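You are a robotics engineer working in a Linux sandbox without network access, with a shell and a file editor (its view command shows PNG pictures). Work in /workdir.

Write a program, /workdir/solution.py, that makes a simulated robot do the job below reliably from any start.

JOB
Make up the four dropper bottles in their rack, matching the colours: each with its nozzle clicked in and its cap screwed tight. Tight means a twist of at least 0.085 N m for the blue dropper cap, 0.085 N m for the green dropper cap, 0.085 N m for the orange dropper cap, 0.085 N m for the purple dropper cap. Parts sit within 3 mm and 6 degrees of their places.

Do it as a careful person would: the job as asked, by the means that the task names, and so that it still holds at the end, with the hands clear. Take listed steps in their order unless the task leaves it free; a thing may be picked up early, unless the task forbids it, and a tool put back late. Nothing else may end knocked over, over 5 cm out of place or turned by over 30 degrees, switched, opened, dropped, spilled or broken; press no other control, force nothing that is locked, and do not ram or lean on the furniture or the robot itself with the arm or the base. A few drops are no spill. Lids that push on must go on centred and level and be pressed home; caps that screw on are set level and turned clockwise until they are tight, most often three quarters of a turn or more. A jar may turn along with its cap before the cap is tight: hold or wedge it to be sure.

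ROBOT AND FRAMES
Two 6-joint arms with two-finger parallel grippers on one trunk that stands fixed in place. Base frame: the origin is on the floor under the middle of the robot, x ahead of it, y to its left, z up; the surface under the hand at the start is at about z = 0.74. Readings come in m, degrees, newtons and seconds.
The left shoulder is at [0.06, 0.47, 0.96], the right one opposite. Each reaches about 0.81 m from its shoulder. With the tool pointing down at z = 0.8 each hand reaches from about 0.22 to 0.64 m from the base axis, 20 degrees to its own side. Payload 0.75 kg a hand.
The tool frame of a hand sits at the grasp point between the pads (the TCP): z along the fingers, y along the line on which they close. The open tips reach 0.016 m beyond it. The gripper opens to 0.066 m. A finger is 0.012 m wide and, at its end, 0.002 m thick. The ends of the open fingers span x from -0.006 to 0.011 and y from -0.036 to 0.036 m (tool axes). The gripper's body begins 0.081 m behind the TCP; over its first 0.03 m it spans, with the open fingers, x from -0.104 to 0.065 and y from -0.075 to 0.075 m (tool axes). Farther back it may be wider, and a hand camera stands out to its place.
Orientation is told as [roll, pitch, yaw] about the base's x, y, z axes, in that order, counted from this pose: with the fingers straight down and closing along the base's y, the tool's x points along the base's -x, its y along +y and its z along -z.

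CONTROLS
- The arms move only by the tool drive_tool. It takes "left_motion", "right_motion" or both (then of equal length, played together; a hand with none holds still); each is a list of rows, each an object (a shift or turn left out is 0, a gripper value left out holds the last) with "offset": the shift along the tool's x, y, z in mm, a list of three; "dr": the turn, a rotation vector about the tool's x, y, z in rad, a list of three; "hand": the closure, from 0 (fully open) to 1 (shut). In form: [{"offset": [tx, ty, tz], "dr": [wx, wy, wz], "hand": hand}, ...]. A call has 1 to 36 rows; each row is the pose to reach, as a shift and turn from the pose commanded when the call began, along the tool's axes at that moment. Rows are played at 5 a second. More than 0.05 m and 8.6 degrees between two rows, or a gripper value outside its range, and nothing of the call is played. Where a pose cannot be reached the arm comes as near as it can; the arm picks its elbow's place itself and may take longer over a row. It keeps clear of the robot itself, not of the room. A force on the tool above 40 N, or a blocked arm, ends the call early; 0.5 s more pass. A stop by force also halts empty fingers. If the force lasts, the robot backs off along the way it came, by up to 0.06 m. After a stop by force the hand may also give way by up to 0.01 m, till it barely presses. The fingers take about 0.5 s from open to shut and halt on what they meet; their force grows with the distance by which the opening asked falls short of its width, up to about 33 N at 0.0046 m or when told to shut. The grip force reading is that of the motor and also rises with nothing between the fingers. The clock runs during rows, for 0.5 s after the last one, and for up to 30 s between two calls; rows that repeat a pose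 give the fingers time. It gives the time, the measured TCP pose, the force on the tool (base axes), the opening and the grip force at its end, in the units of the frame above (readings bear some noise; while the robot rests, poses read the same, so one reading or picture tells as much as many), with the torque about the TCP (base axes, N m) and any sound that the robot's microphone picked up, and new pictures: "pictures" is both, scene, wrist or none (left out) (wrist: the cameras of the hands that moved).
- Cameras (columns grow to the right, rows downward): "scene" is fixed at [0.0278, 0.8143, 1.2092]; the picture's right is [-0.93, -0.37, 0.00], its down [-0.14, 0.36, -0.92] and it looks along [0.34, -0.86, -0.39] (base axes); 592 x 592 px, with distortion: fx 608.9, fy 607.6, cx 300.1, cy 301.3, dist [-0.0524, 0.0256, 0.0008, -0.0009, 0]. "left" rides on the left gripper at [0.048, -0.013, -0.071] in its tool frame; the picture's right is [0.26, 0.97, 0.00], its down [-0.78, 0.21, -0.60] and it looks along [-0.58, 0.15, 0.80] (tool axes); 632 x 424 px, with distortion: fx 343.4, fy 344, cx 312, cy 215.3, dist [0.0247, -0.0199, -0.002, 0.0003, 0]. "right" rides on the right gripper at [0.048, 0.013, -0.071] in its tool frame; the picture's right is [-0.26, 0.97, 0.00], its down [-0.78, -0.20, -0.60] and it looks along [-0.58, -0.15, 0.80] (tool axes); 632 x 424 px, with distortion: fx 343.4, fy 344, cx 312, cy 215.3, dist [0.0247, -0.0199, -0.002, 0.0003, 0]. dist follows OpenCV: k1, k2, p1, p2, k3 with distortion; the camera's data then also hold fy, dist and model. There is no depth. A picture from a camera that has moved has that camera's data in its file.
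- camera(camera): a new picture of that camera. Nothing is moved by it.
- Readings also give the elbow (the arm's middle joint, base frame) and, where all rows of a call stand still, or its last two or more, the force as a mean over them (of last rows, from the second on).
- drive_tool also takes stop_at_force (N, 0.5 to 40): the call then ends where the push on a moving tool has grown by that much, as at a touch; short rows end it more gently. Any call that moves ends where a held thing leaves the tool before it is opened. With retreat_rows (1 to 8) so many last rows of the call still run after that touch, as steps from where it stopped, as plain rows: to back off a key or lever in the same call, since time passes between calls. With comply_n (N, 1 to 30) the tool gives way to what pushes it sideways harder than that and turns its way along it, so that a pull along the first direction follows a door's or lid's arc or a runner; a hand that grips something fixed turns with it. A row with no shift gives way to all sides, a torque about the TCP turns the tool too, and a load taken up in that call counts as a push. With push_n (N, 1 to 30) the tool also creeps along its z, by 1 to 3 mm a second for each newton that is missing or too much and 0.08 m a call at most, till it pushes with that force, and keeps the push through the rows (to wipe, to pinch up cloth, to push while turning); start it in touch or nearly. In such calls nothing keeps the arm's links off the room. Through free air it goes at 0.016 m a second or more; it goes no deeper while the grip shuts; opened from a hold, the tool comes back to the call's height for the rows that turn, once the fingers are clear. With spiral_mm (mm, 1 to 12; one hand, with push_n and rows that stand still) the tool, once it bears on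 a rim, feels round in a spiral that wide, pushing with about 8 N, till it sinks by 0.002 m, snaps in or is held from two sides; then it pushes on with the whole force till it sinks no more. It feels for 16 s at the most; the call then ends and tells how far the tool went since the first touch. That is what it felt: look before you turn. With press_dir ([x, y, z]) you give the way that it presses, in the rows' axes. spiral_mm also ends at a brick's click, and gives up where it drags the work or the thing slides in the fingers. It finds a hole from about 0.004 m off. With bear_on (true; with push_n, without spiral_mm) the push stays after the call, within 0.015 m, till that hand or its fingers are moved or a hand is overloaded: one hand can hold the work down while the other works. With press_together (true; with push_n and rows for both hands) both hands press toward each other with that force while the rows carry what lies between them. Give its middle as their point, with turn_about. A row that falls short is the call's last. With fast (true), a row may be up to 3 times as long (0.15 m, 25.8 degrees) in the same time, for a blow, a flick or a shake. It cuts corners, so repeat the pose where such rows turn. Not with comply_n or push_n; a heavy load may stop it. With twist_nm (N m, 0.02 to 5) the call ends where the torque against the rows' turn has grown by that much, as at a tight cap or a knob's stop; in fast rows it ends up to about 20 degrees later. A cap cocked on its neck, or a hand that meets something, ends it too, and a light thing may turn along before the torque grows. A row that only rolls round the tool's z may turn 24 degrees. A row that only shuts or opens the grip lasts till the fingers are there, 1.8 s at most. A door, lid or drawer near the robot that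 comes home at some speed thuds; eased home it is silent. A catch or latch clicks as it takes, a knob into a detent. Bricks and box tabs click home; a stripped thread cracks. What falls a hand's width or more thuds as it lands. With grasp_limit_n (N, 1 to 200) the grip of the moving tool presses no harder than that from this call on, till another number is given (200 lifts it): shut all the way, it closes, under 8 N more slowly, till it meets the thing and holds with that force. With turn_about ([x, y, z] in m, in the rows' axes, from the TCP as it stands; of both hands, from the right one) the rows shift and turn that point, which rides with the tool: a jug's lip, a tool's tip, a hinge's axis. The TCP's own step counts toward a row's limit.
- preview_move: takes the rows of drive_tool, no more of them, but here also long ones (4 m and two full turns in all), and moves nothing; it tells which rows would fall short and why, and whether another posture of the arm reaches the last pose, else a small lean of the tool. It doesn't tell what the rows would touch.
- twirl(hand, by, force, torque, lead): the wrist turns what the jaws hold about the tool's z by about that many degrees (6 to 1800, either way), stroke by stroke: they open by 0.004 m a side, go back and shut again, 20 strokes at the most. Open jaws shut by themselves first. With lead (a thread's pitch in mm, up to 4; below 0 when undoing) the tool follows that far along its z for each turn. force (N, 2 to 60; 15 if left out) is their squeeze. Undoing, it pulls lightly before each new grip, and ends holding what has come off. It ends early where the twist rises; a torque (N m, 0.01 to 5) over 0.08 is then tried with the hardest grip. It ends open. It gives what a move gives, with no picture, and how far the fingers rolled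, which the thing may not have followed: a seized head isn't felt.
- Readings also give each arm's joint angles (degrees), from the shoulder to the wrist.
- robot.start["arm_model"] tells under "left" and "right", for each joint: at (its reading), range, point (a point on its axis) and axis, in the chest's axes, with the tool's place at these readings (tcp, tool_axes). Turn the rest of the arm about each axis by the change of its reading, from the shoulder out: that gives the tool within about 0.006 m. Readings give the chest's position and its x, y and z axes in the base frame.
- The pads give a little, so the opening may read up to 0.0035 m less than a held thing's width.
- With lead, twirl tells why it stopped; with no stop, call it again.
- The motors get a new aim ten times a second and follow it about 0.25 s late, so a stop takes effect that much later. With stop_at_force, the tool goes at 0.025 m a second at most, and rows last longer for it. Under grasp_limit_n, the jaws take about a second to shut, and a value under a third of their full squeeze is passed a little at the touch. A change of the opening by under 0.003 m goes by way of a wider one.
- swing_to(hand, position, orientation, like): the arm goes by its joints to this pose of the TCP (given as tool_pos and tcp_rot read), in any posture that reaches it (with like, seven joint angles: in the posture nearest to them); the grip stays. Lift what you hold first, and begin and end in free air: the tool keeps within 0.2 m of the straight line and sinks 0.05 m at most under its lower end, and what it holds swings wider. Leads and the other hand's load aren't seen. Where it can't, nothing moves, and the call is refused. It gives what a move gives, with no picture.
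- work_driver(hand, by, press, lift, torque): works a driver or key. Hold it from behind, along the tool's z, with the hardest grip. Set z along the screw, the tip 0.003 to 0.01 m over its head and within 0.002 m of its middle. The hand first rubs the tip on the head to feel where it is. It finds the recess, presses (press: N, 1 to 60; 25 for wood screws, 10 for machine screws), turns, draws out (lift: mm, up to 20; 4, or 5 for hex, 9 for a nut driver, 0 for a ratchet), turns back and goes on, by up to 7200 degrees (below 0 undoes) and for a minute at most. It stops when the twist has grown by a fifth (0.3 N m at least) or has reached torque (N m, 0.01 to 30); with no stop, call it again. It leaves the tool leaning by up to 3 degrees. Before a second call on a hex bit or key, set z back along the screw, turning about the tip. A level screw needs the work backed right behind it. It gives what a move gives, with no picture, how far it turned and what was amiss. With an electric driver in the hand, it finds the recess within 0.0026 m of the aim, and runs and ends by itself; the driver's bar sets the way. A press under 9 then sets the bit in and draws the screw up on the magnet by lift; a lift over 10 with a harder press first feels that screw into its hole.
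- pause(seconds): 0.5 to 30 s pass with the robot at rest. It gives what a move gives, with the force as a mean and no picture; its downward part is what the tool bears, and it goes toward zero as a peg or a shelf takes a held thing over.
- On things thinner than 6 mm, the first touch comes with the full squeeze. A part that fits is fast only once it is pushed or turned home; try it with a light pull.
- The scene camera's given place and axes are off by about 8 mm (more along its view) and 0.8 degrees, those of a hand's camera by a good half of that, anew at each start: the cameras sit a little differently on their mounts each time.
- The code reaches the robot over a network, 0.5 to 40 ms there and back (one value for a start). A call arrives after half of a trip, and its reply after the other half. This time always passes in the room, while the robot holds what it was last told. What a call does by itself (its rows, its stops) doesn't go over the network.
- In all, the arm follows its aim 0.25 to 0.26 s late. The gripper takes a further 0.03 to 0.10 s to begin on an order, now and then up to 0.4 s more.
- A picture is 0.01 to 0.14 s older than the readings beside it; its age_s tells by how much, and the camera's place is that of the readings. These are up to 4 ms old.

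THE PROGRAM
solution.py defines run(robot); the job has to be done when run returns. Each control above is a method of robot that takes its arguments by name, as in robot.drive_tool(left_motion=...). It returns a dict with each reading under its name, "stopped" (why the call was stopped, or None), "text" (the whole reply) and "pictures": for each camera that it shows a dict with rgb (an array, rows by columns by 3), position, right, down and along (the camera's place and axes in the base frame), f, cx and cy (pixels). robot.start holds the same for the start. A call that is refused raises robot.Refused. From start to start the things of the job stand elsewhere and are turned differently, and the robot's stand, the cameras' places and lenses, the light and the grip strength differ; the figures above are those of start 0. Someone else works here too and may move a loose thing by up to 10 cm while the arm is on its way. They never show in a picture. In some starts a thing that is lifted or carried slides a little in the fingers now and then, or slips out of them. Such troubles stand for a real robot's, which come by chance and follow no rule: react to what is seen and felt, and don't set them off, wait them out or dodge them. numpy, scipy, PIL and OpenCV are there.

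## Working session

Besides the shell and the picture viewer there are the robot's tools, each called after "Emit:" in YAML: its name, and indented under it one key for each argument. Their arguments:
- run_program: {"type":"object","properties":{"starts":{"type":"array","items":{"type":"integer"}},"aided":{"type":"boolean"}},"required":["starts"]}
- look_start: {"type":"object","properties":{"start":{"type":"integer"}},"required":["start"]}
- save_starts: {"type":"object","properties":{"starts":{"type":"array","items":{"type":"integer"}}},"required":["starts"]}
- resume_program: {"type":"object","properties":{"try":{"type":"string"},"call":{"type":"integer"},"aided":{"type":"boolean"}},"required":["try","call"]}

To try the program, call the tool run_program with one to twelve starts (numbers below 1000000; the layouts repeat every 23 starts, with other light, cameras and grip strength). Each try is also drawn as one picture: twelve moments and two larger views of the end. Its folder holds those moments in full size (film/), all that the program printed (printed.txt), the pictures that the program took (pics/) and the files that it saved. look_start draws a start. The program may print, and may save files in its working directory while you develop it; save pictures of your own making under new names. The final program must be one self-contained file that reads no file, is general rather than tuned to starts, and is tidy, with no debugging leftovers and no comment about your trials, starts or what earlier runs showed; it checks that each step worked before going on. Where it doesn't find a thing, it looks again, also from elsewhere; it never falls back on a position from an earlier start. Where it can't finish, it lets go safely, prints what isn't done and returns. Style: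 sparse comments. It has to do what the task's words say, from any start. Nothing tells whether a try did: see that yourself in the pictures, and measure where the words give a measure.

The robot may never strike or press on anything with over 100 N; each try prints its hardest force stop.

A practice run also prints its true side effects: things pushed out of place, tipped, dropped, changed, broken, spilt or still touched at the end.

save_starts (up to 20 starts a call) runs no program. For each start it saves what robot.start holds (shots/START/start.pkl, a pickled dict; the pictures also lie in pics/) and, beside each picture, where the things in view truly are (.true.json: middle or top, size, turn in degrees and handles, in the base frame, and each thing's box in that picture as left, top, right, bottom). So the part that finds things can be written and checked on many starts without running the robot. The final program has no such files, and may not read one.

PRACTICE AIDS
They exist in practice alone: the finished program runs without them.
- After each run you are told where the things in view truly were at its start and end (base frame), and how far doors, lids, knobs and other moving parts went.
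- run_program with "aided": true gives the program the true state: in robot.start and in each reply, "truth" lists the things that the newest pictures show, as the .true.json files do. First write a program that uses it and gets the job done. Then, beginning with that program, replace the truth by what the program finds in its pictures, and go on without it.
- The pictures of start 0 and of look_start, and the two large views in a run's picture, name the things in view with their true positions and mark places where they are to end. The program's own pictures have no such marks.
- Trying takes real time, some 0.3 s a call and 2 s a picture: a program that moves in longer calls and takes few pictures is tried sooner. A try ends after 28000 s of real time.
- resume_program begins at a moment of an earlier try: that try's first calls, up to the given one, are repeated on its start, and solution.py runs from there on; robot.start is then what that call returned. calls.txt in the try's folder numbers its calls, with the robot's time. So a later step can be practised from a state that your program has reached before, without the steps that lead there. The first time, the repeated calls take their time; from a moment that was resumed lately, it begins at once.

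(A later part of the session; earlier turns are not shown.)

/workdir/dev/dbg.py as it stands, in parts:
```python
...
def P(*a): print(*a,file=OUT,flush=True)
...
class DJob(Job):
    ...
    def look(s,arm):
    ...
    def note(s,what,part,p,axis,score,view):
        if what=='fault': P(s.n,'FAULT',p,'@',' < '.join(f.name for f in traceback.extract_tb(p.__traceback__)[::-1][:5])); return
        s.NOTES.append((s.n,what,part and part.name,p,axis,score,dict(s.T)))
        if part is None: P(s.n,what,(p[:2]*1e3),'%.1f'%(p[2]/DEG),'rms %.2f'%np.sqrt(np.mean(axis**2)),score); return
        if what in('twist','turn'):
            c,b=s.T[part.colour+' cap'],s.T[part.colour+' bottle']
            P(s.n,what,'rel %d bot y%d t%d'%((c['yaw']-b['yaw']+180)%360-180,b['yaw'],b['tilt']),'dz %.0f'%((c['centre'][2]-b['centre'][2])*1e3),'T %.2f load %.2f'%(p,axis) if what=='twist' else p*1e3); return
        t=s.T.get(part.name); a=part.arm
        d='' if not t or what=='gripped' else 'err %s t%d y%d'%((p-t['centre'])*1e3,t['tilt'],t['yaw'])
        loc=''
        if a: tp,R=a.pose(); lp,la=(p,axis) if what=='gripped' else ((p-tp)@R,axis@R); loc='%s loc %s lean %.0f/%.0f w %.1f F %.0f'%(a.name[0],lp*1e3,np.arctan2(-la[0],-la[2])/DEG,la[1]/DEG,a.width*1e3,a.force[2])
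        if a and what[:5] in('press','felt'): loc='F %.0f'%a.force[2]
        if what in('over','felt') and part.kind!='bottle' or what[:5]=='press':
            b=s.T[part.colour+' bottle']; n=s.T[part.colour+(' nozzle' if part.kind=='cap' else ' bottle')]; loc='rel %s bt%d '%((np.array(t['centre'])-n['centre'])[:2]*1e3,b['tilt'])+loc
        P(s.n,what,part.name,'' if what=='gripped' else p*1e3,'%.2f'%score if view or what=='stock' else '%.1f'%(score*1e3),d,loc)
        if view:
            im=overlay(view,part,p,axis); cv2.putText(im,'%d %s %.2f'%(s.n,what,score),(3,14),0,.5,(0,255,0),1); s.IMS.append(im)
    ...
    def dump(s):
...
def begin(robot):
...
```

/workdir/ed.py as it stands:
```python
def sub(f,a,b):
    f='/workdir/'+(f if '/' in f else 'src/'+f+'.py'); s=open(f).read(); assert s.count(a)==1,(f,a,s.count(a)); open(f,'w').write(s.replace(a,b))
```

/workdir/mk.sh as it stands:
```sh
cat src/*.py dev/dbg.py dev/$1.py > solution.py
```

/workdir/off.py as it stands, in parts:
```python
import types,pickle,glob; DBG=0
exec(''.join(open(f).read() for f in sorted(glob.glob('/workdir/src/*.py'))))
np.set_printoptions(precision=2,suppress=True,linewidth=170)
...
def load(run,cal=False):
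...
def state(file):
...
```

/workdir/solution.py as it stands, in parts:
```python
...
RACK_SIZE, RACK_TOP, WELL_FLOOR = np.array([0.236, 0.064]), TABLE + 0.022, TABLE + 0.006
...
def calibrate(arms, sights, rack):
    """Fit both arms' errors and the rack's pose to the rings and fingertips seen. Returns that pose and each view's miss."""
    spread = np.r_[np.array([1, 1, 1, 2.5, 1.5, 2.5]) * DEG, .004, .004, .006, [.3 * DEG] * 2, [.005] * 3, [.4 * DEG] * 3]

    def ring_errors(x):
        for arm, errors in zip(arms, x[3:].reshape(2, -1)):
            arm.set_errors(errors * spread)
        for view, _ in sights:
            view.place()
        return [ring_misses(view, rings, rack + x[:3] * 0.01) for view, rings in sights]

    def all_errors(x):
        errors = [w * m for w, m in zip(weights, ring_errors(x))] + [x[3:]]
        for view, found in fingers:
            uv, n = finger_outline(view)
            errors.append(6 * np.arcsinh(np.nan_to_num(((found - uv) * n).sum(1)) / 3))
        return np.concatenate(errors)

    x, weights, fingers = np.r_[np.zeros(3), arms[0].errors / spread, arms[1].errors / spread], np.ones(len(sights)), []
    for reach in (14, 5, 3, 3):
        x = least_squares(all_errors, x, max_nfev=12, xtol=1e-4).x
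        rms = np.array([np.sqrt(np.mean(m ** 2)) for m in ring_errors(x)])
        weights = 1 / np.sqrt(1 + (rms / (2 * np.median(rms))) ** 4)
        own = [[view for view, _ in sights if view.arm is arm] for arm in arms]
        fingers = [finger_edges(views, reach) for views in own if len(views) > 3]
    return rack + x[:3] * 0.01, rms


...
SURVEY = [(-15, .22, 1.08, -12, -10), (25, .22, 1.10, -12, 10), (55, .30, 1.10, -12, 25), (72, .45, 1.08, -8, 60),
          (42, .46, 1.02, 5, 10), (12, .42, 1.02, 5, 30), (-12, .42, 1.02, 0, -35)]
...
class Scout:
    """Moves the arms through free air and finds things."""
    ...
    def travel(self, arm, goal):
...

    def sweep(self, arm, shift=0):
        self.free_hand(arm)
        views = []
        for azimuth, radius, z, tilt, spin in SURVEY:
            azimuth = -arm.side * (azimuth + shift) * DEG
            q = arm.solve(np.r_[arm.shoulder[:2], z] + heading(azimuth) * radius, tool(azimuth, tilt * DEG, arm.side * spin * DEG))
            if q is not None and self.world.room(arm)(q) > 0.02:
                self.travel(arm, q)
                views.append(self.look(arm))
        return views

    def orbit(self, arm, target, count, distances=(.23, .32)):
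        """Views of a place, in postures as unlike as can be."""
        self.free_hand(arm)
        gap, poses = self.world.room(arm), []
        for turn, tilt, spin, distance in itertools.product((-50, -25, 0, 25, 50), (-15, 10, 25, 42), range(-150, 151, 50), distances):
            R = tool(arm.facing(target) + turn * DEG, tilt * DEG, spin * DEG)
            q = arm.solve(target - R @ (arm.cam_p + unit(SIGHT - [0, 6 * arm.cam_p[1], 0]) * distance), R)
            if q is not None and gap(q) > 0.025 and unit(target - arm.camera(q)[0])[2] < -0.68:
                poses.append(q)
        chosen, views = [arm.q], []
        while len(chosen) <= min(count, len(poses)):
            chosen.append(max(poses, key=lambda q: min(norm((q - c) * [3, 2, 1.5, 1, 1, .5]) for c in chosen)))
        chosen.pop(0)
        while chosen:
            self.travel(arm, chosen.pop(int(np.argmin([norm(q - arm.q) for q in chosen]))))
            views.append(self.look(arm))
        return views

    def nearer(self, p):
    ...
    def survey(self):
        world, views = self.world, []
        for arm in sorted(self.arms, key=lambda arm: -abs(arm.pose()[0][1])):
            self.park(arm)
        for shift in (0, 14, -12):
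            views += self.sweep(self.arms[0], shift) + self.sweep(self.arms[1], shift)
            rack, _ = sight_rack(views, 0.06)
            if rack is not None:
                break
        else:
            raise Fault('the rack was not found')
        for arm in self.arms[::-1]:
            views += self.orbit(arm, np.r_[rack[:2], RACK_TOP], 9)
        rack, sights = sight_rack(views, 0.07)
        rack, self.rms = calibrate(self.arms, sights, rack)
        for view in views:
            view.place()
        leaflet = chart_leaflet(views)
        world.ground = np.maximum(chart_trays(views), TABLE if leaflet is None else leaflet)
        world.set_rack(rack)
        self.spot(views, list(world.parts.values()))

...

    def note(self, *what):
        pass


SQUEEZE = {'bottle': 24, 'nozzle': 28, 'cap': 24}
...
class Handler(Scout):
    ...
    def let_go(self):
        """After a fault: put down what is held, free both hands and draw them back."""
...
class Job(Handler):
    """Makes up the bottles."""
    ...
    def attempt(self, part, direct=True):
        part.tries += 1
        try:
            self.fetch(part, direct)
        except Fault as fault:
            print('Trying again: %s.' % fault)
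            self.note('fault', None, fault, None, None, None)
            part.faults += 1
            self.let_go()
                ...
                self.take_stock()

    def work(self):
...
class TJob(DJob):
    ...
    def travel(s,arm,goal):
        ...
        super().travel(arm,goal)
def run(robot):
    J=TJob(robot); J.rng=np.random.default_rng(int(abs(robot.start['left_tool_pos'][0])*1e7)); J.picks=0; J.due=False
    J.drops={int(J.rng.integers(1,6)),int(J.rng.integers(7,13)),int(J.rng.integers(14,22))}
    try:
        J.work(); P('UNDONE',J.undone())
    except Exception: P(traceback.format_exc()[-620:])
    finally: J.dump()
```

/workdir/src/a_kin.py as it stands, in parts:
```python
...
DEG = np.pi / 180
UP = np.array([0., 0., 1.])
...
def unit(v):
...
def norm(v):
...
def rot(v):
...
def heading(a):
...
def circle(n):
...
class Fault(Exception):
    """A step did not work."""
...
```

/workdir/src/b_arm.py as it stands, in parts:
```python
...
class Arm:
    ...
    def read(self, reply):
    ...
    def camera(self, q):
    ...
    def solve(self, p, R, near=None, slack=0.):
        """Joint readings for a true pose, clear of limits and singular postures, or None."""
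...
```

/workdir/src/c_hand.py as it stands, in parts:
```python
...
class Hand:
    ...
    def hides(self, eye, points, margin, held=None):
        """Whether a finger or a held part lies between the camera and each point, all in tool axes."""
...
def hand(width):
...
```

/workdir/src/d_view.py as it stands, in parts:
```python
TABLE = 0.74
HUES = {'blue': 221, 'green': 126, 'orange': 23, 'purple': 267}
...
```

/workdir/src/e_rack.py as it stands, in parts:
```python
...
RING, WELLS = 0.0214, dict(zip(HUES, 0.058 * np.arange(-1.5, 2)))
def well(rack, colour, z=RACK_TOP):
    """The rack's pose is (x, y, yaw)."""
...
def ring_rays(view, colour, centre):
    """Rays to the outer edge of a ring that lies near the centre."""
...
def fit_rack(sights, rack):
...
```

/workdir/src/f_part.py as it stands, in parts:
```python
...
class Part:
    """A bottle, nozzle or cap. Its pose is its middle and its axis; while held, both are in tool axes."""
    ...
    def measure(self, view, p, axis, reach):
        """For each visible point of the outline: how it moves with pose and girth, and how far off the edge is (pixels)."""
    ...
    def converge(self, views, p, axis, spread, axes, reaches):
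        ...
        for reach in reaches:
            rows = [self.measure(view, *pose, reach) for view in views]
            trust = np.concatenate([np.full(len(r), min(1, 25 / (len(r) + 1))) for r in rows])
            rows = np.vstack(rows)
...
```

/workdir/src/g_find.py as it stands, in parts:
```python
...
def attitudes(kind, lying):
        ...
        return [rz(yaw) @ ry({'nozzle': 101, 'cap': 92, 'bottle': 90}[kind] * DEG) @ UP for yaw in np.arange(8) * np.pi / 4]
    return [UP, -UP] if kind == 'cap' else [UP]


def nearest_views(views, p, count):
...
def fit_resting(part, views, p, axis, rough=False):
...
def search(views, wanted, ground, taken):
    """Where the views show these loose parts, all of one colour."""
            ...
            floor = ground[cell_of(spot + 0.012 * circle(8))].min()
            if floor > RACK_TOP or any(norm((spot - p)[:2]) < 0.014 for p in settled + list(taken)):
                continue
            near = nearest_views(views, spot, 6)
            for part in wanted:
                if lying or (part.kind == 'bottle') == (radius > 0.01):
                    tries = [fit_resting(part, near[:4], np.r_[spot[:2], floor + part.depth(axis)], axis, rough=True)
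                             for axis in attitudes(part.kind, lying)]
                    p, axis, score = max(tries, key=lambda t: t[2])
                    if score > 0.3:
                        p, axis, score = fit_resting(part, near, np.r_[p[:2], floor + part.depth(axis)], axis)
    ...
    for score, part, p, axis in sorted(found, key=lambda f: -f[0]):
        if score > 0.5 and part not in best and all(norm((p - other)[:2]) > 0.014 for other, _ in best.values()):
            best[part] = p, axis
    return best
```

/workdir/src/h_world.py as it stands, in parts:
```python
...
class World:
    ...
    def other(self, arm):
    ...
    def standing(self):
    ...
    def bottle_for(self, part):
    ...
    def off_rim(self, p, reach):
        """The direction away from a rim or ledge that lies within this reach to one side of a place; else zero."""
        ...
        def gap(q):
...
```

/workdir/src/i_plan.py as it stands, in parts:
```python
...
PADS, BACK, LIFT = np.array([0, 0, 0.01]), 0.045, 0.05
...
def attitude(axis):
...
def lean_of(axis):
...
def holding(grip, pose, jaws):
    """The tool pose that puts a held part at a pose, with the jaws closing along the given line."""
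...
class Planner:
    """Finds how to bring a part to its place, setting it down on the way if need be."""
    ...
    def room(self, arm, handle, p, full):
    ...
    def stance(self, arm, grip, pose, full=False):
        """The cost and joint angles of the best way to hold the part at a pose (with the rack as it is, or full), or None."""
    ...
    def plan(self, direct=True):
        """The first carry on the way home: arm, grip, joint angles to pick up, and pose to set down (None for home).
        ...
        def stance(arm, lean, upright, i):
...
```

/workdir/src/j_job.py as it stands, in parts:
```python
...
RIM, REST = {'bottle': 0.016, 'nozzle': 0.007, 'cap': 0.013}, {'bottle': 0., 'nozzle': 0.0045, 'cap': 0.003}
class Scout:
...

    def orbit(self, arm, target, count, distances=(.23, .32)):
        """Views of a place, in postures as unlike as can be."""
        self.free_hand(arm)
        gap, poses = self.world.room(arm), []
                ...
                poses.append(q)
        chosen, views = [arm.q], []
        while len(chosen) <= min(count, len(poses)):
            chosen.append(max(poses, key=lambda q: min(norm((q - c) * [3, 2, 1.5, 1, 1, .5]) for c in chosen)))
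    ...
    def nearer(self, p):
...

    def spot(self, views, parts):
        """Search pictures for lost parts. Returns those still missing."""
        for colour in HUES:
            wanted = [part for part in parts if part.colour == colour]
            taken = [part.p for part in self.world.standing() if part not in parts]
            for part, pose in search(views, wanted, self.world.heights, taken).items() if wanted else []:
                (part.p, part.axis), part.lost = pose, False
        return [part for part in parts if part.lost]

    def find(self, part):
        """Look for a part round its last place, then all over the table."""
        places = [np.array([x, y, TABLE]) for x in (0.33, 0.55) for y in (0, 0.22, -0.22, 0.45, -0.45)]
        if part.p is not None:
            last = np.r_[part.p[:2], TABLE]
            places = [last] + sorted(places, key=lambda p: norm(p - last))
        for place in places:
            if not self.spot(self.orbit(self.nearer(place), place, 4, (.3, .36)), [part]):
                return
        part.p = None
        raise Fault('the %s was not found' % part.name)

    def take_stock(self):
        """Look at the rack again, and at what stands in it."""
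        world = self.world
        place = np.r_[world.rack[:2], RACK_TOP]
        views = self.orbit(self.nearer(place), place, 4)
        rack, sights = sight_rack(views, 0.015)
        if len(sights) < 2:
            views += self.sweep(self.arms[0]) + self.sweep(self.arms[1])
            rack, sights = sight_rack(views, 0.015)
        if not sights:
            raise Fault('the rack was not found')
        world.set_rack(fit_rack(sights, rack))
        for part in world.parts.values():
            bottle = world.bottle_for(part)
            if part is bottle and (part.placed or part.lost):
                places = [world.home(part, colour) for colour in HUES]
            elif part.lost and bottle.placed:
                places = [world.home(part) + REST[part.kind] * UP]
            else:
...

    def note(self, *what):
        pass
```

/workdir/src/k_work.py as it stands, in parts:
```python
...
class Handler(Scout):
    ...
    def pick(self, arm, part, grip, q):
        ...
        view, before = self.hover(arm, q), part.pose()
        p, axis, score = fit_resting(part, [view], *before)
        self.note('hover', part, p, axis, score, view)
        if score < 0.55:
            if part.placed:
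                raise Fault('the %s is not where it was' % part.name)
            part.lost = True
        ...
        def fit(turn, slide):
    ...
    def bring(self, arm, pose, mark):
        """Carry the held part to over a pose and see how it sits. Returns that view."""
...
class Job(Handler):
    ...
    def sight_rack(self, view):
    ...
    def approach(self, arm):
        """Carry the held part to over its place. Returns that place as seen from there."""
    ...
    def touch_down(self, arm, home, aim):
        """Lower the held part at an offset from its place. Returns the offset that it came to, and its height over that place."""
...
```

```bash
cd /workdir; cat > e1.py <<'E'
from ed import sub
# --- world: sight lines
sub('h_world','''    def free_spots(self, part):''','''    def in_sight(self, arm, q, points):
        """Whether the camera of an arm in this posture shows each point, past the fingers and all parts."""
        (p, R), (eye, axes) = arm.pose(q), arm.camera(q)
        rays, balls = points - eye, np.vstack([np.zeros(4)] + [part.balls() for part in self.standing()])
        balls = balls[np.linalg.norm(balls[:, None, :3] - points, axis=2).min(1) > balls[:, 3] + 0.004]
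        along = np.clip((balls[:, :3] - eye) @ rays.T / (rays * rays).sum(1), 0, 1)
        screened = (np.linalg.norm(eye + along[..., None] * rays - balls[:, None, :3], axis=2) < balls[:, 3:]).any(0)
        framed = (abs(rays @ axes[:, :2]) < rays @ axes[:, 2:] * [0.8, 0.55]).all(1)
        return framed & ~screened & ~hand(arm.width).hides(arm.cam_p, (points - p) @ R, 0.002, arm.held)

    def free_spots(self, part):''')
sub('k_work','''                way, local = [arm.solve(at - share * offset, R, stance[1], 2 * DEG) for share in (0, 0.5)], (mark - at) @ R
                if all(q is not None for q in way) and gap(way[0]) > 0.006 and gap(way[1]) > 0.002:
                    sight = (local - arm.cam_p) @ arm.cam_R
                    seen = ~hand(arm.width).hides(arm.cam_p, local, 0.002, part) & (abs(sight[:, :2]) < sight[:, 2:] * [0.8, 0.55]).all(1)
                    views.append((seen.mean() - 4 * norm(at - p), way[0]))
''','''                way = [arm.solve(at - share * offset, R, stance[1], 2 * DEG) for share in (0, 0.5)]
                if all(q is not None for q in way) and gap(way[0]) > 0.006 and gap(way[1]) > 0.002:
                    views.append((self.world.in_sight(arm, way[0], mark).mean() - 4 * norm(at - p), way[0]))
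''')
sub('k_work','''    def sight_rack(self, view):
        rack = self.world.rack
        for _ in range(2):
            rings = {colour: ring_rays(view, colour, well(rack, colour)) for colour in HUES}
            if sum(map(len, rings.values())) < 12:
                raise Fault('the rack is not where it was')
            rack = fit_rack([(view, rings)], rack)
''','''    def sight_rack(self, view, ring):
        """Measure the rack by its rings, unless the one that matters is hidden and no other shows."""
        rack = self.world.rack
        for _ in range(2):
            rings = {colour: ring_rays(view, colour, well(rack, colour)) for colour in HUES}
            if sum(map(len, rings.values())) < 10:
                if self.world.in_sight(view.arm, view.q, ring).mean() > 0.55:
                    raise Fault('the rack is not where it was')
                return
            rack = fit_rack([(view, rings)], rack)
''')
sub('k_work','''            self.sight_rack(self.bring(arm, (world.home(part), UP), well(world.rack, part.colour) + RING * circle(12)))
''','''            ring = well(world.rack, part.colour) + RING * circle(16)
            self.sight_rack(self.bring(arm, (world.home(part), UP), ring), ring)
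''')
# --- pecks
sub('k_work','''        spots = 0.0005 * np.mgrid[-9:10, -9:10, :1].reshape(3, -1).T
        near = lambda offsets, scale: 1 / (1 + ((offsets / scale) ** 2).sum(-1) ** 2)
        odds = near(spots, 0.0015)
        for _ in range(3):
            home, limit, odds = self.approach(arm), below, np.sqrt(odds * near(spots, 0.0015))
            for _ in range(6):
                landing, height = self.touch_down(arm, home, spots[np.argmax(near(spots[:, None] - spots, 0.0011) @ odds)])
''','''        play = PLAY[arm.held.kind]
        spots = 0.45 * play * np.mgrid[-9:10, -9:10, :1].reshape(3, -1).T
        near = lambda offsets: 1 / (1 + ((offsets / play) ** 2).sum(-1) ** 2)
        odds = np.ones(len(spots))
        for spread in (1.4, 2, 2.6):
            home, limit = self.approach(arm), below
            for _ in range(7):
                landing, height = self.touch_down(arm, home, spots[np.argmax(near(spots[:, None] - spots) @ (odds * near(spots / spread)))])
''')
sub('k_work','''                odds *= 1 - 0.9 * near(spots - landing, 0.0011)
''','''                odds *= 1 - 0.9 * near(spots - landing)
''')
sub('j_job',"""RIM, REST = {'bottle': 0.016, 'nozzle': 0.007, 'cap': 0.013}, {'bottle': 0., 'nozzle': 0.0045, 'cap': 0.003}
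""","""RIM, REST = {'bottle': 0.016, 'nozzle': 0.007, 'cap': 0.013}, {'bottle': 0., 'nozzle': 0.0045, 'cap': 0.003}
# How far off the middle it still gets past that rim.
PLAY = {'bottle': 0.0015, 'nozzle': 0.0011, 'cap': 0.0018}
""")
# --- planner
sub('i_plan',"(0, 0): (90, 65, 115, -90, -65, -115)","(0, 0): [way * lean for lean in range(42, 139, 12) for way in (1, -1)]")
sub('i_plan','''    def stance(self, arm, grip, pose, full=False):
        """The cost and joint angles of the best way to hold the part at a pose (with the rack as it is, or full), or None."""
        facing, lying, options = heading(arm.facing(pose[0])), attitude(pose[1]) == 0, []
        square = unit(np.cross(pose[1], UP if lying else facing))
        for turn in (0, 180) if lying else range(-180, 180, 15):
            p, R = holding(grip, pose, rot(pose[1] * turn * DEG) @ square)
            q = arm.solve(p, R, None, self.slack) if R[2, 2] < -0.3 else None
            if q is not None:
                strain = 4 * abs(R[:, 2] @ np.cross(UP, facing)) + 0.1 * abs(q[5])
''','''    def stance(self, arm, grip, pose, full=False, bold=False):
        """The cost and joint angles of the best way to hold the part at a pose (with the rack as it is, or full), or None.

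        A bold one may come very near other things, and have one finger higher than the other."""
        facing, lying, options = heading(arm.facing(pose[0])), attitude(pose[1]) == 0, []
        square, margin = unit(np.cross(pose[1], UP if lying else facing)), self.margin - 0.004 * bold
        rolls = (0, 8, -8, 16, -16, 24, -24) if bold else (0,)
        for turn in np.add.outer(rolls, (0, 180)).ravel() if lying else range(-180, 180, 15):
            p, R = holding(grip, pose, rot(pose[1] * turn * DEG) @ square)
            q = arm.solve(p, R, None, self.slack) if R[2, 2] < -0.3 else None
            if q is not None:
                strain = 4 * abs(R[:, 2] @ np.cross(UP, facing)) + 0.1 * abs(q[5]) + 10 * abs(R[2, 1]) * lying
''')
sub('i_plan','''            if gap > self.margin:
                near = [arm.solve(p + way, R, q, 2 * self.slack) for way in (-BACK * R[:, 2], LIFT * UP)]
                if all(n is not None and room(n) > 2 * self.margin for n in near):
''','''            if gap > margin:
                near = [arm.solve(p + way, R, q, 2 * self.slack) for way in (-BACK * R[:, 2], LIFT * UP)]
                if all(n is not None and room(n) > 2 * abs(margin) for n in near):
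''')
sub('i_plan','''    def plan(self, direct=True):''','''    def plan(self, direct=True, bold=False):''')
sub('i_plan','''poses[i], i > 1 and part.kind != 'bottle')''','''poses[i], i > 1 and part.kind != 'bottle', bold and i == 0)''')
sub('i_plan','''                        awkward = (lean < 0) + abs(lean) / 25 if stands == 1 else stands == 0 and lean in (-51, 62)
''','''                        awkward = (lean < 0) + abs(lean) / 25 if stands == 1 else lean in (-51, 62)
                        if attitude(poses[j][1]) == stands == 0:
                            awkward = abs(abs(lean) - 90) / 25
''')
sub('i_plan','''            if best and (best[0] < 8 * (depth + 1) or depth > 1):''','''            if best and (best[0] < 8 * (depth + 1) or depth > 1 + bold):''')
sub('k_work','''        for part, direct in [(part, direct)] + [(other, False) for other in sorted(near, key=lambda other: norm(other.p - part.p))]:
            if plan := Planner(self.world, part).plan(direct):
                break
''','''        near.sort(key=lambda other: norm(other.p - part.p))
        for part, direct, bold in [(part, direct, False)] + [(other, False, False) for other in near] + [(part, direct, True)]:
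            if plan := Planner(self.world, part).plan(direct, bold):
                break
''')
sub('k_work','''        jaws = arm.pose(arm.target)[1][:, 1]
        if attitude(pose[1]) == 0:
            jaws = np.cross(pose[1], UP) * np.sign(np.cross(pose[1], UP) @ jaws)
        p, R = holding(grip, pose, jaws)
        if attitude(pose[1]) == 0:
            p = p + 0.005 * self.world.off_rim(pose[0], R[:, 1] * (arm.width / 2 + 0.006))
''','''        p, R = holding(grip, pose, arm.pose(arm.target)[1][:, 1])
        if attitude(pose[1]) == 0:
            p = p + 0.005 * self.world.off_rim(pose[0], R[:, 1] * (arm.width / 2 + 0.006))
''')
E
python e1.py; cat > t51.py <<'E'
from off import *
import time
for i,(f,key) in enumerate([('037_start2/n1036',('nozzle','blue')),('037_start16/n1432',('cap','purple')),('037_start11/n142',('nozzle','green')),('037_start11/n250',('bottle','purple'))]):
    W=state('runs/'+f+'.pkl'); part=W.parts[key]
    for bold in (False,True):
        t=time.time(); pl=Planner(W,part); r=pl.plan(True,bold)
        if r:
            arm,grip,q,pose=r; p,R=arm.pose(q); print(f,bold,arm.name,'lean %.0f roll %.0f gap %.1f'%(lean_of(grip.axis)/DEG,np.arcsin(R[2,1])/DEG,pl.room(arm,grip.handle,part.p,False)(q)*1e3),'q',q/DEG,pose,'%.1fs'%(time.time()-t))
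        else: print(f,bold,None,'%.1fs'%(time.time()-t))
E
python t51.py
```

```text
037_start2/n1036 False None 4.4s
037_start2/n1036 True left lean 62 roll -8 gap 3.4 q [-30.31  56.31  67.63 -49.22  63.53 -57.76] (array([0.38, 0.06, 0.75]), array([0., 0., 1.])) 2.8s
037_start16/n1432 False right lean 138 roll -0 gap 5.1 q [ 49.11  57.41  65.37 -41.52  25.86  53.54] (array([ 0.32, -0.06,  0.75]), array([ 0.  ,  1.  , -0.03])) 5.5s
037_start16/n1432 True right lean 126 roll 8 gap 6.1 q [45.43 59.85 55.13 -7.75 36.96 25.1 ] (array([ 0.36, -0.1 ,  0.75]), array([ 0.  ,  1.  , -0.03])) 5.8s
037_start11/n142 False right lean -126 roll -0 gap 3.2 q [41.58 51.06 71.92 28.93 50.86 96.2 ] (array([ 0.36, -0.12,  0.75]), array([-0.  , -0.98, -0.19])) 5.5s
037_start11/n142 True right lean -114 roll 8 gap 3.1 q [ 46.97  48.61  74.39  10.2   45.11 109.97] (array([ 0.36, -0.12,  0.75]), array([-0.  , -0.98, -0.19])) 5.6s
037_start11/n250 False None 5.3s
037_start11/n250 True left lean 126 roll -8 gap 9.0 q [-48.18  61.19  53.27  33.27  45.13 -84.  ] (array([ 0.34, -0.02,  0.76]), array([-0., -1.,  0.])) 5.5s
```

```bash
cd /workdir; cat > e2.py <<'E'
from ed import sub
sub('g_find',"    return [UP, -UP] if kind == 'cap' else [UP]\n","    return [UP] if kind == 'bottle' else [UP, -UP]\n")
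sub('g_find','''            near = nearest_views(views, spot, 6)
            for part in wanted:
''','''            near = nearest_views(views, spot, 6)
            for part in wanted if len(near) >= min(2, len(views)) else []:
''')
sub('g_find','''                    p, axis, score = max(tries, key=lambda t: t[2])
''','''                    p, axis, score = max(tries, key=lambda t: t[2] + 0.04 * t[1][2])
''')
sub('g_find','''        if score > 0.5 and part not in best and all(norm((p - other)[:2]) > 0.014 for other, _ in best.values()):
''','''        if score > 0.5 and part not in best and all(norm((p - other)[:2]) > 0.014 for other in taken + [p for p, _ in best.values()]):
''')
sub('g_find',"for p in settled + list(taken))","for p in settled + taken)")
sub('f_part',"            rows = [self.measure(view, *pose, reach) for view in views]\n","            rows = [np.zeros((0, 8))] + [self.measure(view, *pose, reach) for view in views]\n")
sub('j_job','''    def orbit(self, arm, target, count, distances=(.23, .32)):
        """Views of a place, in postures as unlike as can be."""
''','''    def orbit(self, arm, target, count, distances=(.23, .32), marks=None):
        """Views of a place (that show most of the marked points), in postures as unlike as can be."""
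''')
sub('j_job','''        chosen, views = [arm.q], []
''','''        if marks is not None:
            poses = sorted(poses, key=lambda q: -self.world.in_sight(arm, q, marks).sum())[:max(count, len(poses) // 3)]
        chosen, views = [arm.q], []
''')
sub('j_job','''    def spot(self, views, parts):
        """Search pictures for lost parts. Returns those still missing."""
        for colour in HUES:
            wanted = [part for part in parts if part.colour == colour]
            taken = [part.p for part in self.world.standing() if part not in parts]
            for part, pose in search(views, wanted, self.world.heights, taken).items() if wanted else []:
                (part.p, part.axis), part.lost = pose, False
        return [part for part in parts if part.lost]

    def find(self, part):
        """Look for a part round its last place, then all over the table."""
        places = [np.array([x, y, TABLE]) for x in (0.33, 0.55) for y in (0, 0.22, -0.22, 0.45, -0.45)]
        if part.p is not None:
            last = np.r_[part.p[:2], TABLE]
            places = [last] + sorted(places, key=lambda p: norm(p - last))
        for place in places:
            if not self.spot(self.orbit(self.nearer(place), place, 4, (.3, .36)), [part]):
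                return
        part.p = None
        raise Fault('the %s was not found' % part.name)
''','''    def spot(self, views, parts):
        """Search pictures for lost parts, on the table and then in the rack."""
        for colour in HUES:
            wanted = [part for part in parts if part.colour == colour]
            taken = [part.p for part in self.world.standing() if not part.lost]
            for part, pose in search(views, wanted, self.world.heights, taken).items() if wanted else []:
                (part.p, part.axis), part.lost = pose, False

    def spot_in_rack(self, views, part):
        """Whether a bottle stands in some well, or a nozzle or cap rests on its bottle."""
        world, bottle = self.world, self.world.bottle_for(part)
        places = [world.home(part, colour) + REST[part.kind] * UP for colour in (HUES if part is bottle else [part.colour] * bottle.placed)]
        for shift, tilt in ((0.0015, 0.01), (0.004, 0.15)) if places else ():
            fits = [part.fit(nearest_views(views, p, 4), p, UP, [shift] * 3 + [tilt] * 3, reach=0.008) for p in places]
            p, axis, score = max(fits, key=lambda fit: fit[2])
            self.note('stock', part, p, axis, score, None)
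            if score > 0.5:
                part.p, part.axis, part.lost = p, axis if axis[2] < np.cos(5 * DEG) else UP, False
                part.placed = part is bottle and part.axis is UP and norm(p - world.home(part)) < 0.005
                return True
        return False

    def find(self, part):
        """Look for a part round its last place, then all over the table."""
        places, views = [np.array([x, y, TABLE]) for x in (0.33, 0.55) for y in (0, 0.22, -0.22, 0.45, -0.45)], []
        if part.p is not None:
            last = np.r_[part.p[:2], TABLE]
            places = [last] + sorted(places, key=lambda p: norm(p - last))
        for place in places:
            views = views[-8:] + self.orbit(self.nearer(place), place, 4, (.3, .36))
            if not self.spot_in_rack(views, part):
                self.spot(views, [part])
            if not part.lost:
                return
        part.p = None
        raise Fault('the %s was not found' % part.name)
''')
s=open('/workdir/src/j_job.py').read()
a=s.index("        views = self.orbit(self.nearer(place), place, 4)\n"); b=s.index("        rack, sights = sight_rack(views, 0.015)\n")
s=s[:a]+"""        marks = np.array([world.home(bottle) + z * UP for bottle in world.bottles for z in (-0.01, 0.02, 0.05)])
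        views = self.orbit(self.nearer(place), place, 4, (.26, .32, .38), marks)
"""+s[b:]
a=s.index("        for part in world.parts.values():\n            bottle = world.bottle_for(part)"); b=s.index("    def note(")
s=s[:a]+"""        for part in world.parts.values():
            if (part.lost or part.placed and part.kind == 'bottle') and not self.spot_in_rack(views, part):
                part.lost, part.placed = True, False
        self.spot(views, [part for part in world.parts.values() if part.lost])

"""+s[b:]
s=s.replace('"""Search pictures for lost parts, on the table and then in the rack."""','"""Search pictures for lost parts."""')
open('/workdir/src/j_job.py','w').write(s)
sub('k_work','''        p, axis, score = fit_resting(part, [view], *before)
''','''        p, axis, score = fit_resting(part, [view], *before)
        if part.kind != 'bottle' and attitude(axis):
            flipped = fit_resting(part, [view], before[0], -before[1])
            p, axis, score = flipped if flipped[2] > score + 0.15 else (p, axis, score)
''')
E
python e2.py; cat > t52.py <<'E'
from off import *
import sys
for run in sorted(glob.glob('runs/03[67]_*')):
    D,A,V=load(run,True); byn={v.n:v for v in V}; out=[]
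    for n,what,name,p,axis,score,T in D['notes']:
        if what=='hover' and score>.55 and 'bottle' not in name and abs(axis[2])>.9:
            part=Part(*name.split()[::-1]); v=byn[n]
            out.append('%s %.2f/%.2f'%(name.split()[1][0],fit_resting(part,[v],p,axis)[2],fit_resting(part,[v],p,-axis)[2]))
    print(run,*out)
E
python t52.py
```

```text
runs/036_start20 n 0.92/0.40 n 0.92/0.54 n 0.91/0.51 n 0.92/0.72 c 0.91/0.44 c 0.89/0.37 c 0.91/0.34 c 0.91/0.32 c 0.92/0.34 c 0.91/0.43
runs/036_start3 n 0.92/0.70 n 0.92/0.64 n 0.92/0.48 n 0.81/0.51 n 0.92/0.41 n 0.92/0.26 n 0.92/0.76 n 0.92/0.53 c 0.91/0.40 c 0.91/0.36 c 0.92/0.42 c 0.89/0.33 c 0.92/0.37 c 0.90/0.36 c 0.91/0.34
runs/036_start6 n 0.92/0.76 n 0.85/0.60 n 0.81/0.67 n 0.92/0.74 n 0.89/0.73 n 0.92/0.74 c 0.91/0.41 c 0.84/0.44 c 0.91/0.46 c 0.90/0.45
runs/036_start8 n 0.92/0.57 n 0.92/0.59 n 0.89/0.53 n 0.92/0.51 n 0.88/0.60 c 0.88/0.49 c 0.92/0.42 c 0.91/0.34 c 0.91/0.45 c 0.91/0.41 c 0.90/0.35 c 0.91/0.41
runs/037_start10 n 0.92/0.47 n 0.92/0.49 n 0.92/0.53 n 0.92/0.47
runs/037_start11 c 0.91/0.42 n 0.92/0.54 n 0.92/0.65 n 0.92/0.72 c 0.92/0.48 c 0.92/0.34 c 0.92/0.48
runs/037_start16 n 0.92/0.51 n 0.92/0.38 n 0.92/0.37 n 0.92/0.35 n 0.92/0.38 c 0.91/0.44 c 0.91/0.31 c 0.91/0.34 c 0.91/0.31 c 0.92/0.35 c 0.91/0.35 c 0.92/0.35
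runs/037_start2 n 0.92/0.75 n 0.92/0.33 n 0.92/0.47 n 0.92/0.51 n 0.92/0.62 c 0.92/0.46 c 0.90/0.33 c 0.83/0.33 c 0.92/0.40
```

```bash
cd /workdir; cat > e3.py <<'E'
from ed import sub
sub('k_work','flipped[2] > score + 0.15','flipped[2] > score + 0.1')
sub('j_job','''    def sweep(self, arm, shift=0):''','''    def look_from(self, arm, postures):
        """A view from each posture that the arm can get to."""
        views = []
        for q in postures:
            with contextlib.suppress(Fault):
                self.travel(arm, q)
                views.append(self.look(arm))
        return views

    def sweep(self, arm, shift=0):''')
sub('j_job','''        views = []
        for azimuth, radius, z, tilt, spin in SURVEY:''','''        gap, postures = self.world.room(arm), []
        for azimuth, radius, z, tilt, spin in SURVEY:''')
sub('j_job','''            if q is not None and self.world.room(arm)(q) > 0.02:
                self.travel(arm, q)
                views.append(self.look(arm))
        return views
''','''            if q is not None and gap(q) > 0.02:
                postures.append(q)
        return self.look_from(arm, postures)
''')
sub('j_job','''        chosen, views = [arm.q], []
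''','''        chosen, tour = [arm.q], [arm.q]
''')
sub('j_job','''            self.travel(arm, chosen.pop(int(np.argmin([norm(q - arm.q) for q in chosen]))))
            views.append(self.look(arm))
        return views
''','''            tour.append(chosen.pop(int(np.argmin([norm(q - tour[-1]) for q in chosen]))))
        return self.look_from(arm, tour[1:])
''')
sub('k_work','''        except Fault as fault:
            print('Trying again: %s.' % fault)''','''        except Exception as fault:
            print('Trying again: %s.' % fault)''')
open('/workdir/src/l_run.py','w').write('''

def run(robot):
    job = Job(robot)
    try:
        job.work()
    except Exception as fault:
        print('Stopping: %s.' % fault)
    job.let_go()
    undone = job.undone()
    print('Not done: %s.' % '; '.join(undone) if undone else 'All four bottles are made up.')
''')
E
python e3.py
cat > fin.py <<'E'
import glob,re,ast
s=''.join(open(f).read() for f in sorted(glob.glob('/workdir/src/*.py')))
s=s.replace('''
    def note(self, *what):
        pass
''','')
s=''.join(l for l in s.splitlines(True) if 'self.note(' not in l)
s=s.replace("rack, self.rms = calibrate","rack = calibrate").replace("return rack + x[:3] * 0.01, rms","return rack + x[:3] * 0.01").replace(" Returns that pose and each view's miss."," Returns that pose.")
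s=re.sub(r'\n{4,}','\n\n\n',s); ast.parse(s); open('/workdir/solution.py','w').write(s); print(len(s.splitlines()),'lines')
E
cat > dev/g3.py <<'E'
def run(robot):
    J=begin(robot)
    try:
        J.work(); J.let_go(); P('UNDONE',J.undone())
    except Exception: P(traceback.format_exc()[-620:])
    finally: J.dump()
E
sed -i "s/P(s.n,'FAULT',p,'@'/P(s.n,'FAULT',type(p).__name__,p,'@'/" dev/dbg.py
python fin.py; python -m pyflakes solution.py 2>&1 | head; cat > t53.py <<'E'
from off import *
import time
for f in ('037_start10/n555','037_start16/n1432','036_start3/n*'):
    W=state(sorted(glob.glob('runs/'+f+'.pkl'))[-1]); S=Scout.__new__(Scout); S.world=W; S.arms=W.arms; S.free_hand=lambda a:None; S.look_from=lambda a,p:p
    for a in W.arms: a.q=a.rest; a.width=.066; a.held=None
    place=np.r_[W.rack[:2],RACK_TOP]; marks=np.array([W.home(b)+z*UP for b in W.bottles for z in (-.01,.02,.05)]); arm=S.nearer(place)
    for d,m in (((.23,.32),None),((.26,.32,.38),marks)):
        t=time.time(); qs=S.orbit(arm,place,4,d,m); print(f,[''.join('%d'%x for x in W.in_sight(arm,q,marks).reshape(4,3).sum(1)) for q in qs],['%.2f'%norm(arm.camera(q)[0]-place) for q in qs],'%.1fs'%(time.time()-t))
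E
python t53.py
```

```text
1832 lines
python3.13: No module named pyflakes
037_start10/n555 ['3333', '3210', '3310', '3220'] ['0.32', '0.32', '0.23', '0.23'] 0.0s
037_start10/n555 ['3233', '3233', '3333', '3333'] ['0.32', '0.26', '0.38', '0.38'] 0.1s
037_start16/n1432 ['3333', '3330', '3330', '3310'] ['0.32', '0.32', '0.32', '0.32'] 0.0s
037_start16/n1432 ['3333', '3332', '3333', '3333'] ['0.38', '0.38', '0.38', '0.32'] 0.1s
036_start3/n* ['2330', '2310', '2310', '2331'] ['0.32', '0.23', '0.32', '0.32'] 0.0s
036_start3/n* ['2332', '3333', '2333', '2333'] ['0.38', '0.38', '0.38', '0.38'] 0.1s
```

```bash
cd /workdir; sh mk.sh g3; python -c "import ast;ast.parse(open('solution.py').read())"
```

```text
(no output)
```

Emit:
run_program:
  starts: [11,3,21,5]
  aided: true

```text
start 11: the program ran to its end; ended at 1390 s after 1229 calls; force stops 0; side effects: none; picture: runs/038_start11/film.png
truly, at the start (base frame, m): dropper rack middle [0.436, 0.087, 0.751], turned -95.0 degrees; blue dropper bottle middle [0.47, 0.245, 0.774], turned -167.0 degrees; green dropper bottle middle [0.291, 0.374, 0.774], turned 114.0 degrees; orange dropper bottle middle [0.283, 0.259, 0.774], turned 111.0 degrees; purple dropper bottle middle [0.536, 0.252, 0.774], turned -165.0 degrees; blue dropper nozzle middle [0.518, 0.076, 0.752], turned 19.0 degrees; blue dropper cap middle [0.273, -0.029, 0.758], turned -122.0 degrees; green dropper nozzle middle [0.424, -0.044, 0.746], turned 3.0 degrees; green dropper cap middle [0.339, -0.022, 0.758], turned 59.0 degrees; orange dropper nozzle middle [0.293, 0.098, 0.752], turned -81.0 degrees; orange dropper cap middle [0.266, -0.273, 0.758], turned 82.0 degrees; purple dropper nozzle middle [0.291, -0.074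, 0.752], turned -73.0 degrees; purple dropper cap middle [0.336, -0.216, 0.762], turned 90.0 degrees; job tray middle [0.434, 0.399, 0.746], turned -88.0 degrees; job tray middle [0.425, -0.173, 0.748], turned -90.0 degrees; leaflet middle [0.693, 0.086, 0.873], turned -89.0 degrees
truly, at the end (base frame, m): dropper rack middle [0.436, 0.088, 0.751], turned -95.0 degrees; blue dropper bottle middle [0.447, 0.173, 0.78], turned 127.0 degrees; green dropper bottle middle [0.441, 0.116, 0.78], turned 13.0 degrees; orange dropper bottle middle [0.436, 0.058, 0.78], turned -19.0 degrees; purple dropper bottle middle [0.43, 0.001, 0.78], turned 72.0 degrees; blue dropper cap middle [0.447, 0.173, 0.82], turned -102.0 degrees; green dropper cap middle [0.441, 0.116, 0.82], turned -110.0 degrees; orange dropper cap middle [0.436, 0.058, 0.82], turned 102.0 degrees; purple dropper cap middle [0.43, 0.001, 0.82], turned 62.0 degrees; job tray middle [0.434, 0.399, 0.746], turned -88.0 degrees; face cloth middle [0.558, -0.658, 0.759], its own corners [[0.604, -0.759, 0.743], [0.611, -0.622, 0.746], [0.521, -0.53, 0.743], [0.481, -0.71, 0.744]], 32% lying open
Trying again: the purple cap is not in the fingers.
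Trying again: the purple cap is not in the fingers.

start 3: the program ran to its end; ended at 1599 s after 1433 calls; force stops 0; side effects: none; picture: runs/038_start3/film.png
truly, at the start (base frame, m): dropper rack middle [0.567, 0.084, 0.751], turned -62.0 degrees; blue dropper bottle middle [0.449, 0.201, 0.774], turned 176.0 degrees; green dropper bottle middle [0.356, 0.044, 0.774], turned 169.0 degrees; orange dropper bottle middle [0.652, 0.407, 0.774], turned 121.0 degrees; purple dropper bottle middle [0.429, 0.435, 0.778], turned 151.0 degrees; blue dropper nozzle middle [0.522, -0.331, 0.752], turned -97.0 degrees; blue dropper cap middle [0.394, -0.174, 0.758], turned 158.0 degrees; green dropper nozzle middle [0.461, -0.374, 0.752], turned 129.0 degrees; orange dropper nozzle middle [0.457, -0.241, 0.756], turned -101.0 degrees; orange dropper cap middle [0.43, 0.086, 0.758], turned -24.0 degrees; purple dropper nozzle middle [0.654, -0.208, 0.752], turned 138.0 degrees; purple dropper cap middle [0.606, -0.18, 0.762], turned -94.0 degrees; job tray middle [0.525, -0.223, 0.748], turned -90.0 degrees; job tray middle [0.488, 0.385, 0.746], turned -99.0 degrees
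truly, at the end (base frame, m): dropper rack middle [0.566, 0.083, 0.751], turned -63.0 degrees; blue dropper bottle middle [0.528, 0.161, 0.78], turned 113.0 degrees; green dropper bottle middle [0.555, 0.11, 0.78], turned 114.0 degrees; orange dropper bottle middle [0.581, 0.059, 0.78], turned -168.0 degrees; purple dropper bottle middle [0.545, -0.016, 0.774], turned 127.0 degrees; blue dropper cap middle [0.528, 0.161, 0.82], turned 56.0 degrees; green dropper cap middle [0.555, 0.11, 0.82], turned 167.0 degrees; orange dropper cap middle [0.581, 0.059, 0.82], turned -21.0 degrees; purple dropper cap middle [0.545, -0.016, 0.818], turned 101.0 degrees; job tray middle [0.488, 0.385, 0.746], turned -99.0 degrees
Trying again: no room to turn the purple cap.
Trying again: no way to take hold of a part.
Trying again: no way to take hold of a part.
Trying again: the orange bottle is not seen in the other hand.
Trying again: no way to take hold of a part.
Trying again: no way to take hold of a part.
Trying again: no way to take hold of a part.
Trying again: no way to take hold of a part.

start 21: the program ran to its end; ended at 1467 s after 1319 calls; force stops 0; side effects: none; picture: runs/038_start21/film.png
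truly, at the start (base frame, m): dropper rack middle [0.46, -0.03, 0.751], turned -84.0 degrees; blue dropper bottle middle [0.546, 0.051, 0.774], turned 37.0 degrees; green dropper bottle middle [0.446, 0.255, 0.778], turned -13.0 degrees; orange dropper bottle middle [0.321, 0.09, 0.774], turned -130.0 degrees; purple dropper bottle middle [0.57, 0.11, 0.774], turned -175.0 degrees; blue dropper nozzle middle [0.549, -0.39, 0.75], turned -74.0 degrees; blue dropper cap middle [0.407, -0.359, 0.762], turned 25.0 degrees; green dropper nozzle middle [0.324, -0.143, 0.752], turned 177.0 degrees; green dropper cap middle [0.323, -0.302, 0.758], turned -151.0 degrees; orange dropper nozzle middle [0.48, -0.176, 0.752], turned 177.0 degrees; orange dropper cap middle [0.343, -0.371, 0.758], turned -156.0 degrees; purple dropper nozzle middle [0.31, -0.196, 0.752], turned -5.0 degrees; purple dropper cap middle [0.335, -0.072, 0.758], turned 174.0 degrees; job tray middle [0.408, 0.248, 0.746], turned -94.0 degrees; job tray middle [0.475, -0.323, 0.748], turned -90.0 degrees; leaflet middle [0.74, -0.074, 0.873], turned -87.0 degrees
truly, at the end (base frame, m): dropper rack middle [0.463, -0.032, 0.751], turned -84.0 degrees; blue dropper bottle middle [0.456, 0.054, 0.78], turned -31.0 degrees; green dropper bottle middle [0.461, -0.003, 0.78], turned -167.0 degrees; orange dropper bottle middle [0.468, -0.061, 0.78], turned 99.0 degrees; purple dropper bottle middle [0.474, -0.118, 0.78], turned 111.0 degrees; blue dropper cap middle [0.456, 0.054, 0.82], turned -70.0 degrees; green dropper cap middle [0.461, -0.003, 0.82], turned -130.0 degrees; orange dropper cap middle [0.468, -0.061, 0.82], turned -106.0 degrees; purple dropper cap middle [0.474, -0.118, 0.82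], turned 12.0 degrees; job tray middle [0.475, -0.321, 0.748], turned -90.0 degrees

start 5: the program ran to its end; ended at 1368 s after 1231 calls; force stops 0; side effects: none; picture: runs/038_start5/film.png
truly, at the start (base frame, m): dropper rack middle [0.449, 0.012, 0.751], turned -158.0 degrees; blue dropper bottle middle [0.392, 0.283, 0.778], turned -18.0 degrees; green dropper bottle middle [0.593, 0.203, 0.774], turned -53.0 degrees; orange dropper bottle middle [0.506, 0.404, 0.774], turned -98.0 degrees; purple dropper bottle middle [0.461, 0.185, 0.778], turned 107.0 degrees; blue dropper nozzle middle [0.575, -0.169, 0.752], turned 95.0 degrees; blue dropper cap middle [0.357, -0.146, 0.758], turned -89.0 degrees; green dropper nozzle middle [0.428, -0.503, 0.752], turned 140.0 degrees; green dropper cap middle [0.608, -0.07, 0.758], turned 6.0 degrees; orange dropper nozzle middle [0.467, -0.355, 0.756], turned 39.0 degrees; orange dropper cap middle [0.413, -0.157, 0.758], turned 158.0 degrees; purple dropper nozzle middle [0.564, -0.087, 0.752], turned -167.0 degrees; purple dropper cap middle [0.479, -0.105, 0.758], turned -146.0 degrees; job tray middle [0.437, 0.211, 0.746], turned -93.0 degrees; job tray middle [0.475, -0.323, 0.748], turned -90.0 degrees
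truly, at the end (base frame, m): dropper rack middle [0.449, 0.012, 0.751], turned -158.0 degrees; blue dropper bottle middle [0.531, 0.042, 0.78], turned 90.0 degrees; green dropper bottle middle [0.477, 0.021, 0.78], turned -139.0 degrees; orange dropper bottle middle [0.422, -0.001, 0.78], turned 103.0 degrees; purple dropper bottle middle [0.369, -0.021, 0.78], turned 47.0 degrees; blue dropper cap middle [0.531, 0.042, 0.821], turned 103.0 degrees; green dropper cap middle [0.477, 0.021, 0.821], turned 180.0 degrees; orange dropper cap middle [0.422, -0.001, 0.82], turned -65.0 degrees; purple dropper cap middle [0.369, -0.021, 0.82], turned 69.0 degrees; job tray middle [0.475, -0.323, 0.748], turned -90.0 degrees
```

```bash
cd /workdir; python sm.py 038 | cut -c1-420
```

```text
== runs/038_start11

 -- 114 survey rms 0.19 lost [] err [] odd [('green nozzle', array([-0.3,  0.9, -0.2]))] 147 p.b p1 | 175 o.b p1 | 218 g.b p2 | 243 b.b p1 | 271 g.n p0 | 299 p.n p1 | 337 o.n p1 | 
    !! 351 swing_to Refusal('') 369 g.n p0 | 378 g.n p0 hover.00 | 429 g.n p1 stock.00 stock.00 held.49 | 462 b.n p1 | 525 b.c p1 | 594 g.c p2 | 675 o.c p1 | 
 686 FAULT Fault the purple cap is not in the fingers @ check_grip < close_on < pick < fetch < attempt 706 p.c p0 | 
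 716 FAULT Fault the purple cap is not in the fingers @ check_grip < close_on < pick < fetch < attempt 735 p.c p0 | 838 o.b p1 tw[0.11, 0.22, 0.16] dz41/21 | 934 g.b p1 tw[0.14, 0.21, 0.19] dz40/10 | 1029 b.b p1 tw[0.15, 0.16, 0.22] dz40/7 | 1099 p.c p1 | 1207 p.b p1 tw[0.19, 0.22, 0.27] dz40/16 | 
 UNDONE [] 
 calls 1228 pics 119 clock 1390 real 2177 cpu 53 
== runs/038_start21

 -- 114 survey rms 0.27 lost [] err [('blue nozzle', array([7.5, 0.7, 0.4])), ('green nozzle', array([ 7.2, -0. ,  0. ])), ('orange nozzle', array([7.6, 0.3, 0. ])), ('pur 144 p.b p0 | 179 o.b p1 | 226 g.b p2 | 271 b.b p1 | 310 p.b p1 | 340 b.n p0 | 
    !! 356 swing_to Refusal('') 
    !! 358 swing_to Refusal('') 372 b.n p0 | 407 g.n p1 home.59 | 442 o.n p1 | 473 b.n p1 | 512 p.n p1 | 543 b.c p0 | 613 b.c p1 | 692 g.c p3 | 788 o.c p4 | 856 p.c p2 | 972 g.b p1 tw[0.2, 0.22, 0.32] dz41/20 | 1087 o.b p1 tw[0.14, 0.2, 0.21] dz41/17 | 1192 b.b p1 tw[0.22, 0.3, 0.18] dz41/10 | 1298 p.b p1 tw[0.17, 0.18, 0.34] dz40/9 | 
 UNDONE [] 
 calls 1317 pics 108 clock 1467 real 2267 cpu 47 
== runs/038_start3

 -- 108 survey rms 0.22 lost [] err [] odd [] 146 p.b p1 | 174 o.b p1 | 208 g.b p1 | 241 b.b p1 | 269 b.n p0 | 302 b.n p1 | 327 g.n p0 | 356 g.n p1 | 384 o.n p0 | 419 o.n p1 | 459 p.n p1 | 487 b.c p0 | 551 b.c p1 | 577 g.c p0 | 678 g.c p4 | 709 p.c p0 held.46 | 
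 743 FAULT Fault no room to turn the purple cap @ seat_cap < fetch < attempt 779 p.c p1 stock.08 stock.10 | 
 779 FAULT Fault no way to take hold of a part @ fetch < attempt 796 p.b p0 | 
 796 FAULT Fault no way to take hold of a part @ fetch < attempt 813 p.b p0 | 929 o.c p3 | 
 964 FAULT Fault the orange bottle is not seen in the other hand @ join_in < tighten < seat_bottle < fetch < attempt 1003 o.b p0 join.39 | 1027 o.b p0 | 
    !! 1039 swing_to Refusal('') 
    !! 1041 swing_to Refusal('') 1054 o.b p0 | 1165 o.b p1 tw[0.17, 0.19, 0.24] dz41/20 | 1256 g.b p1 tw[0.24, 0.23, 0.18] dz40/14 | 1342 b.b p1 tw[0.19, 0.22, 0.34] dz40/9 | 
 1342 FAULT Fault no way to take hold of a part @ fetch < attempt 1362 p.b p0 | 
 1362 FAULT Fault no way to take hold of a part @ fetch < attempt 1379 p.b p0 | 
 1379 FAULT Fault no way to take hold of a part @ fetch < attempt 1396 p.b p0 | 
 1396 FAULT Fault no way to take hold of a part @ fetch < attempt 1413 p.b p0 | 
 UNDONE ['the purple bottle is not in its well', 'the purple cap is not screwed tight'] 
 calls 1431 pics 148 clock 1599 real 2412 cpu 100 
== runs/038_start5

 -- 111 survey rms 0.20 lost [] err [('green bottle', array([-4.7,  6.8,  0. ])), ('orange bottle', array([-7.3,  5.5,  0. ])), ('purple bottle', array([-5.3,  5.6,  0. ]) 155 b.b p2 | 191 g.b p1 | 227 o.b p1 | 262 p.b p1 | 297 b.n p1 | 335 g.n p1 | 372 o.n p1 | 409 p.n p1 | 530 b.c p3 | 643 g.c p1 | 702 o.c p1 | 763 p.c p1 | 866 b.b p1 tw[0.17, 0.16, 0.19] dz41/14 | 995 g.b p3 tw[0.15, 0.19, 0.19] dz40/15 | 1110 o.b
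 UNDONE [] 
 calls 1231 pics 100 clock 1368 real 2178 cpu 35 
```

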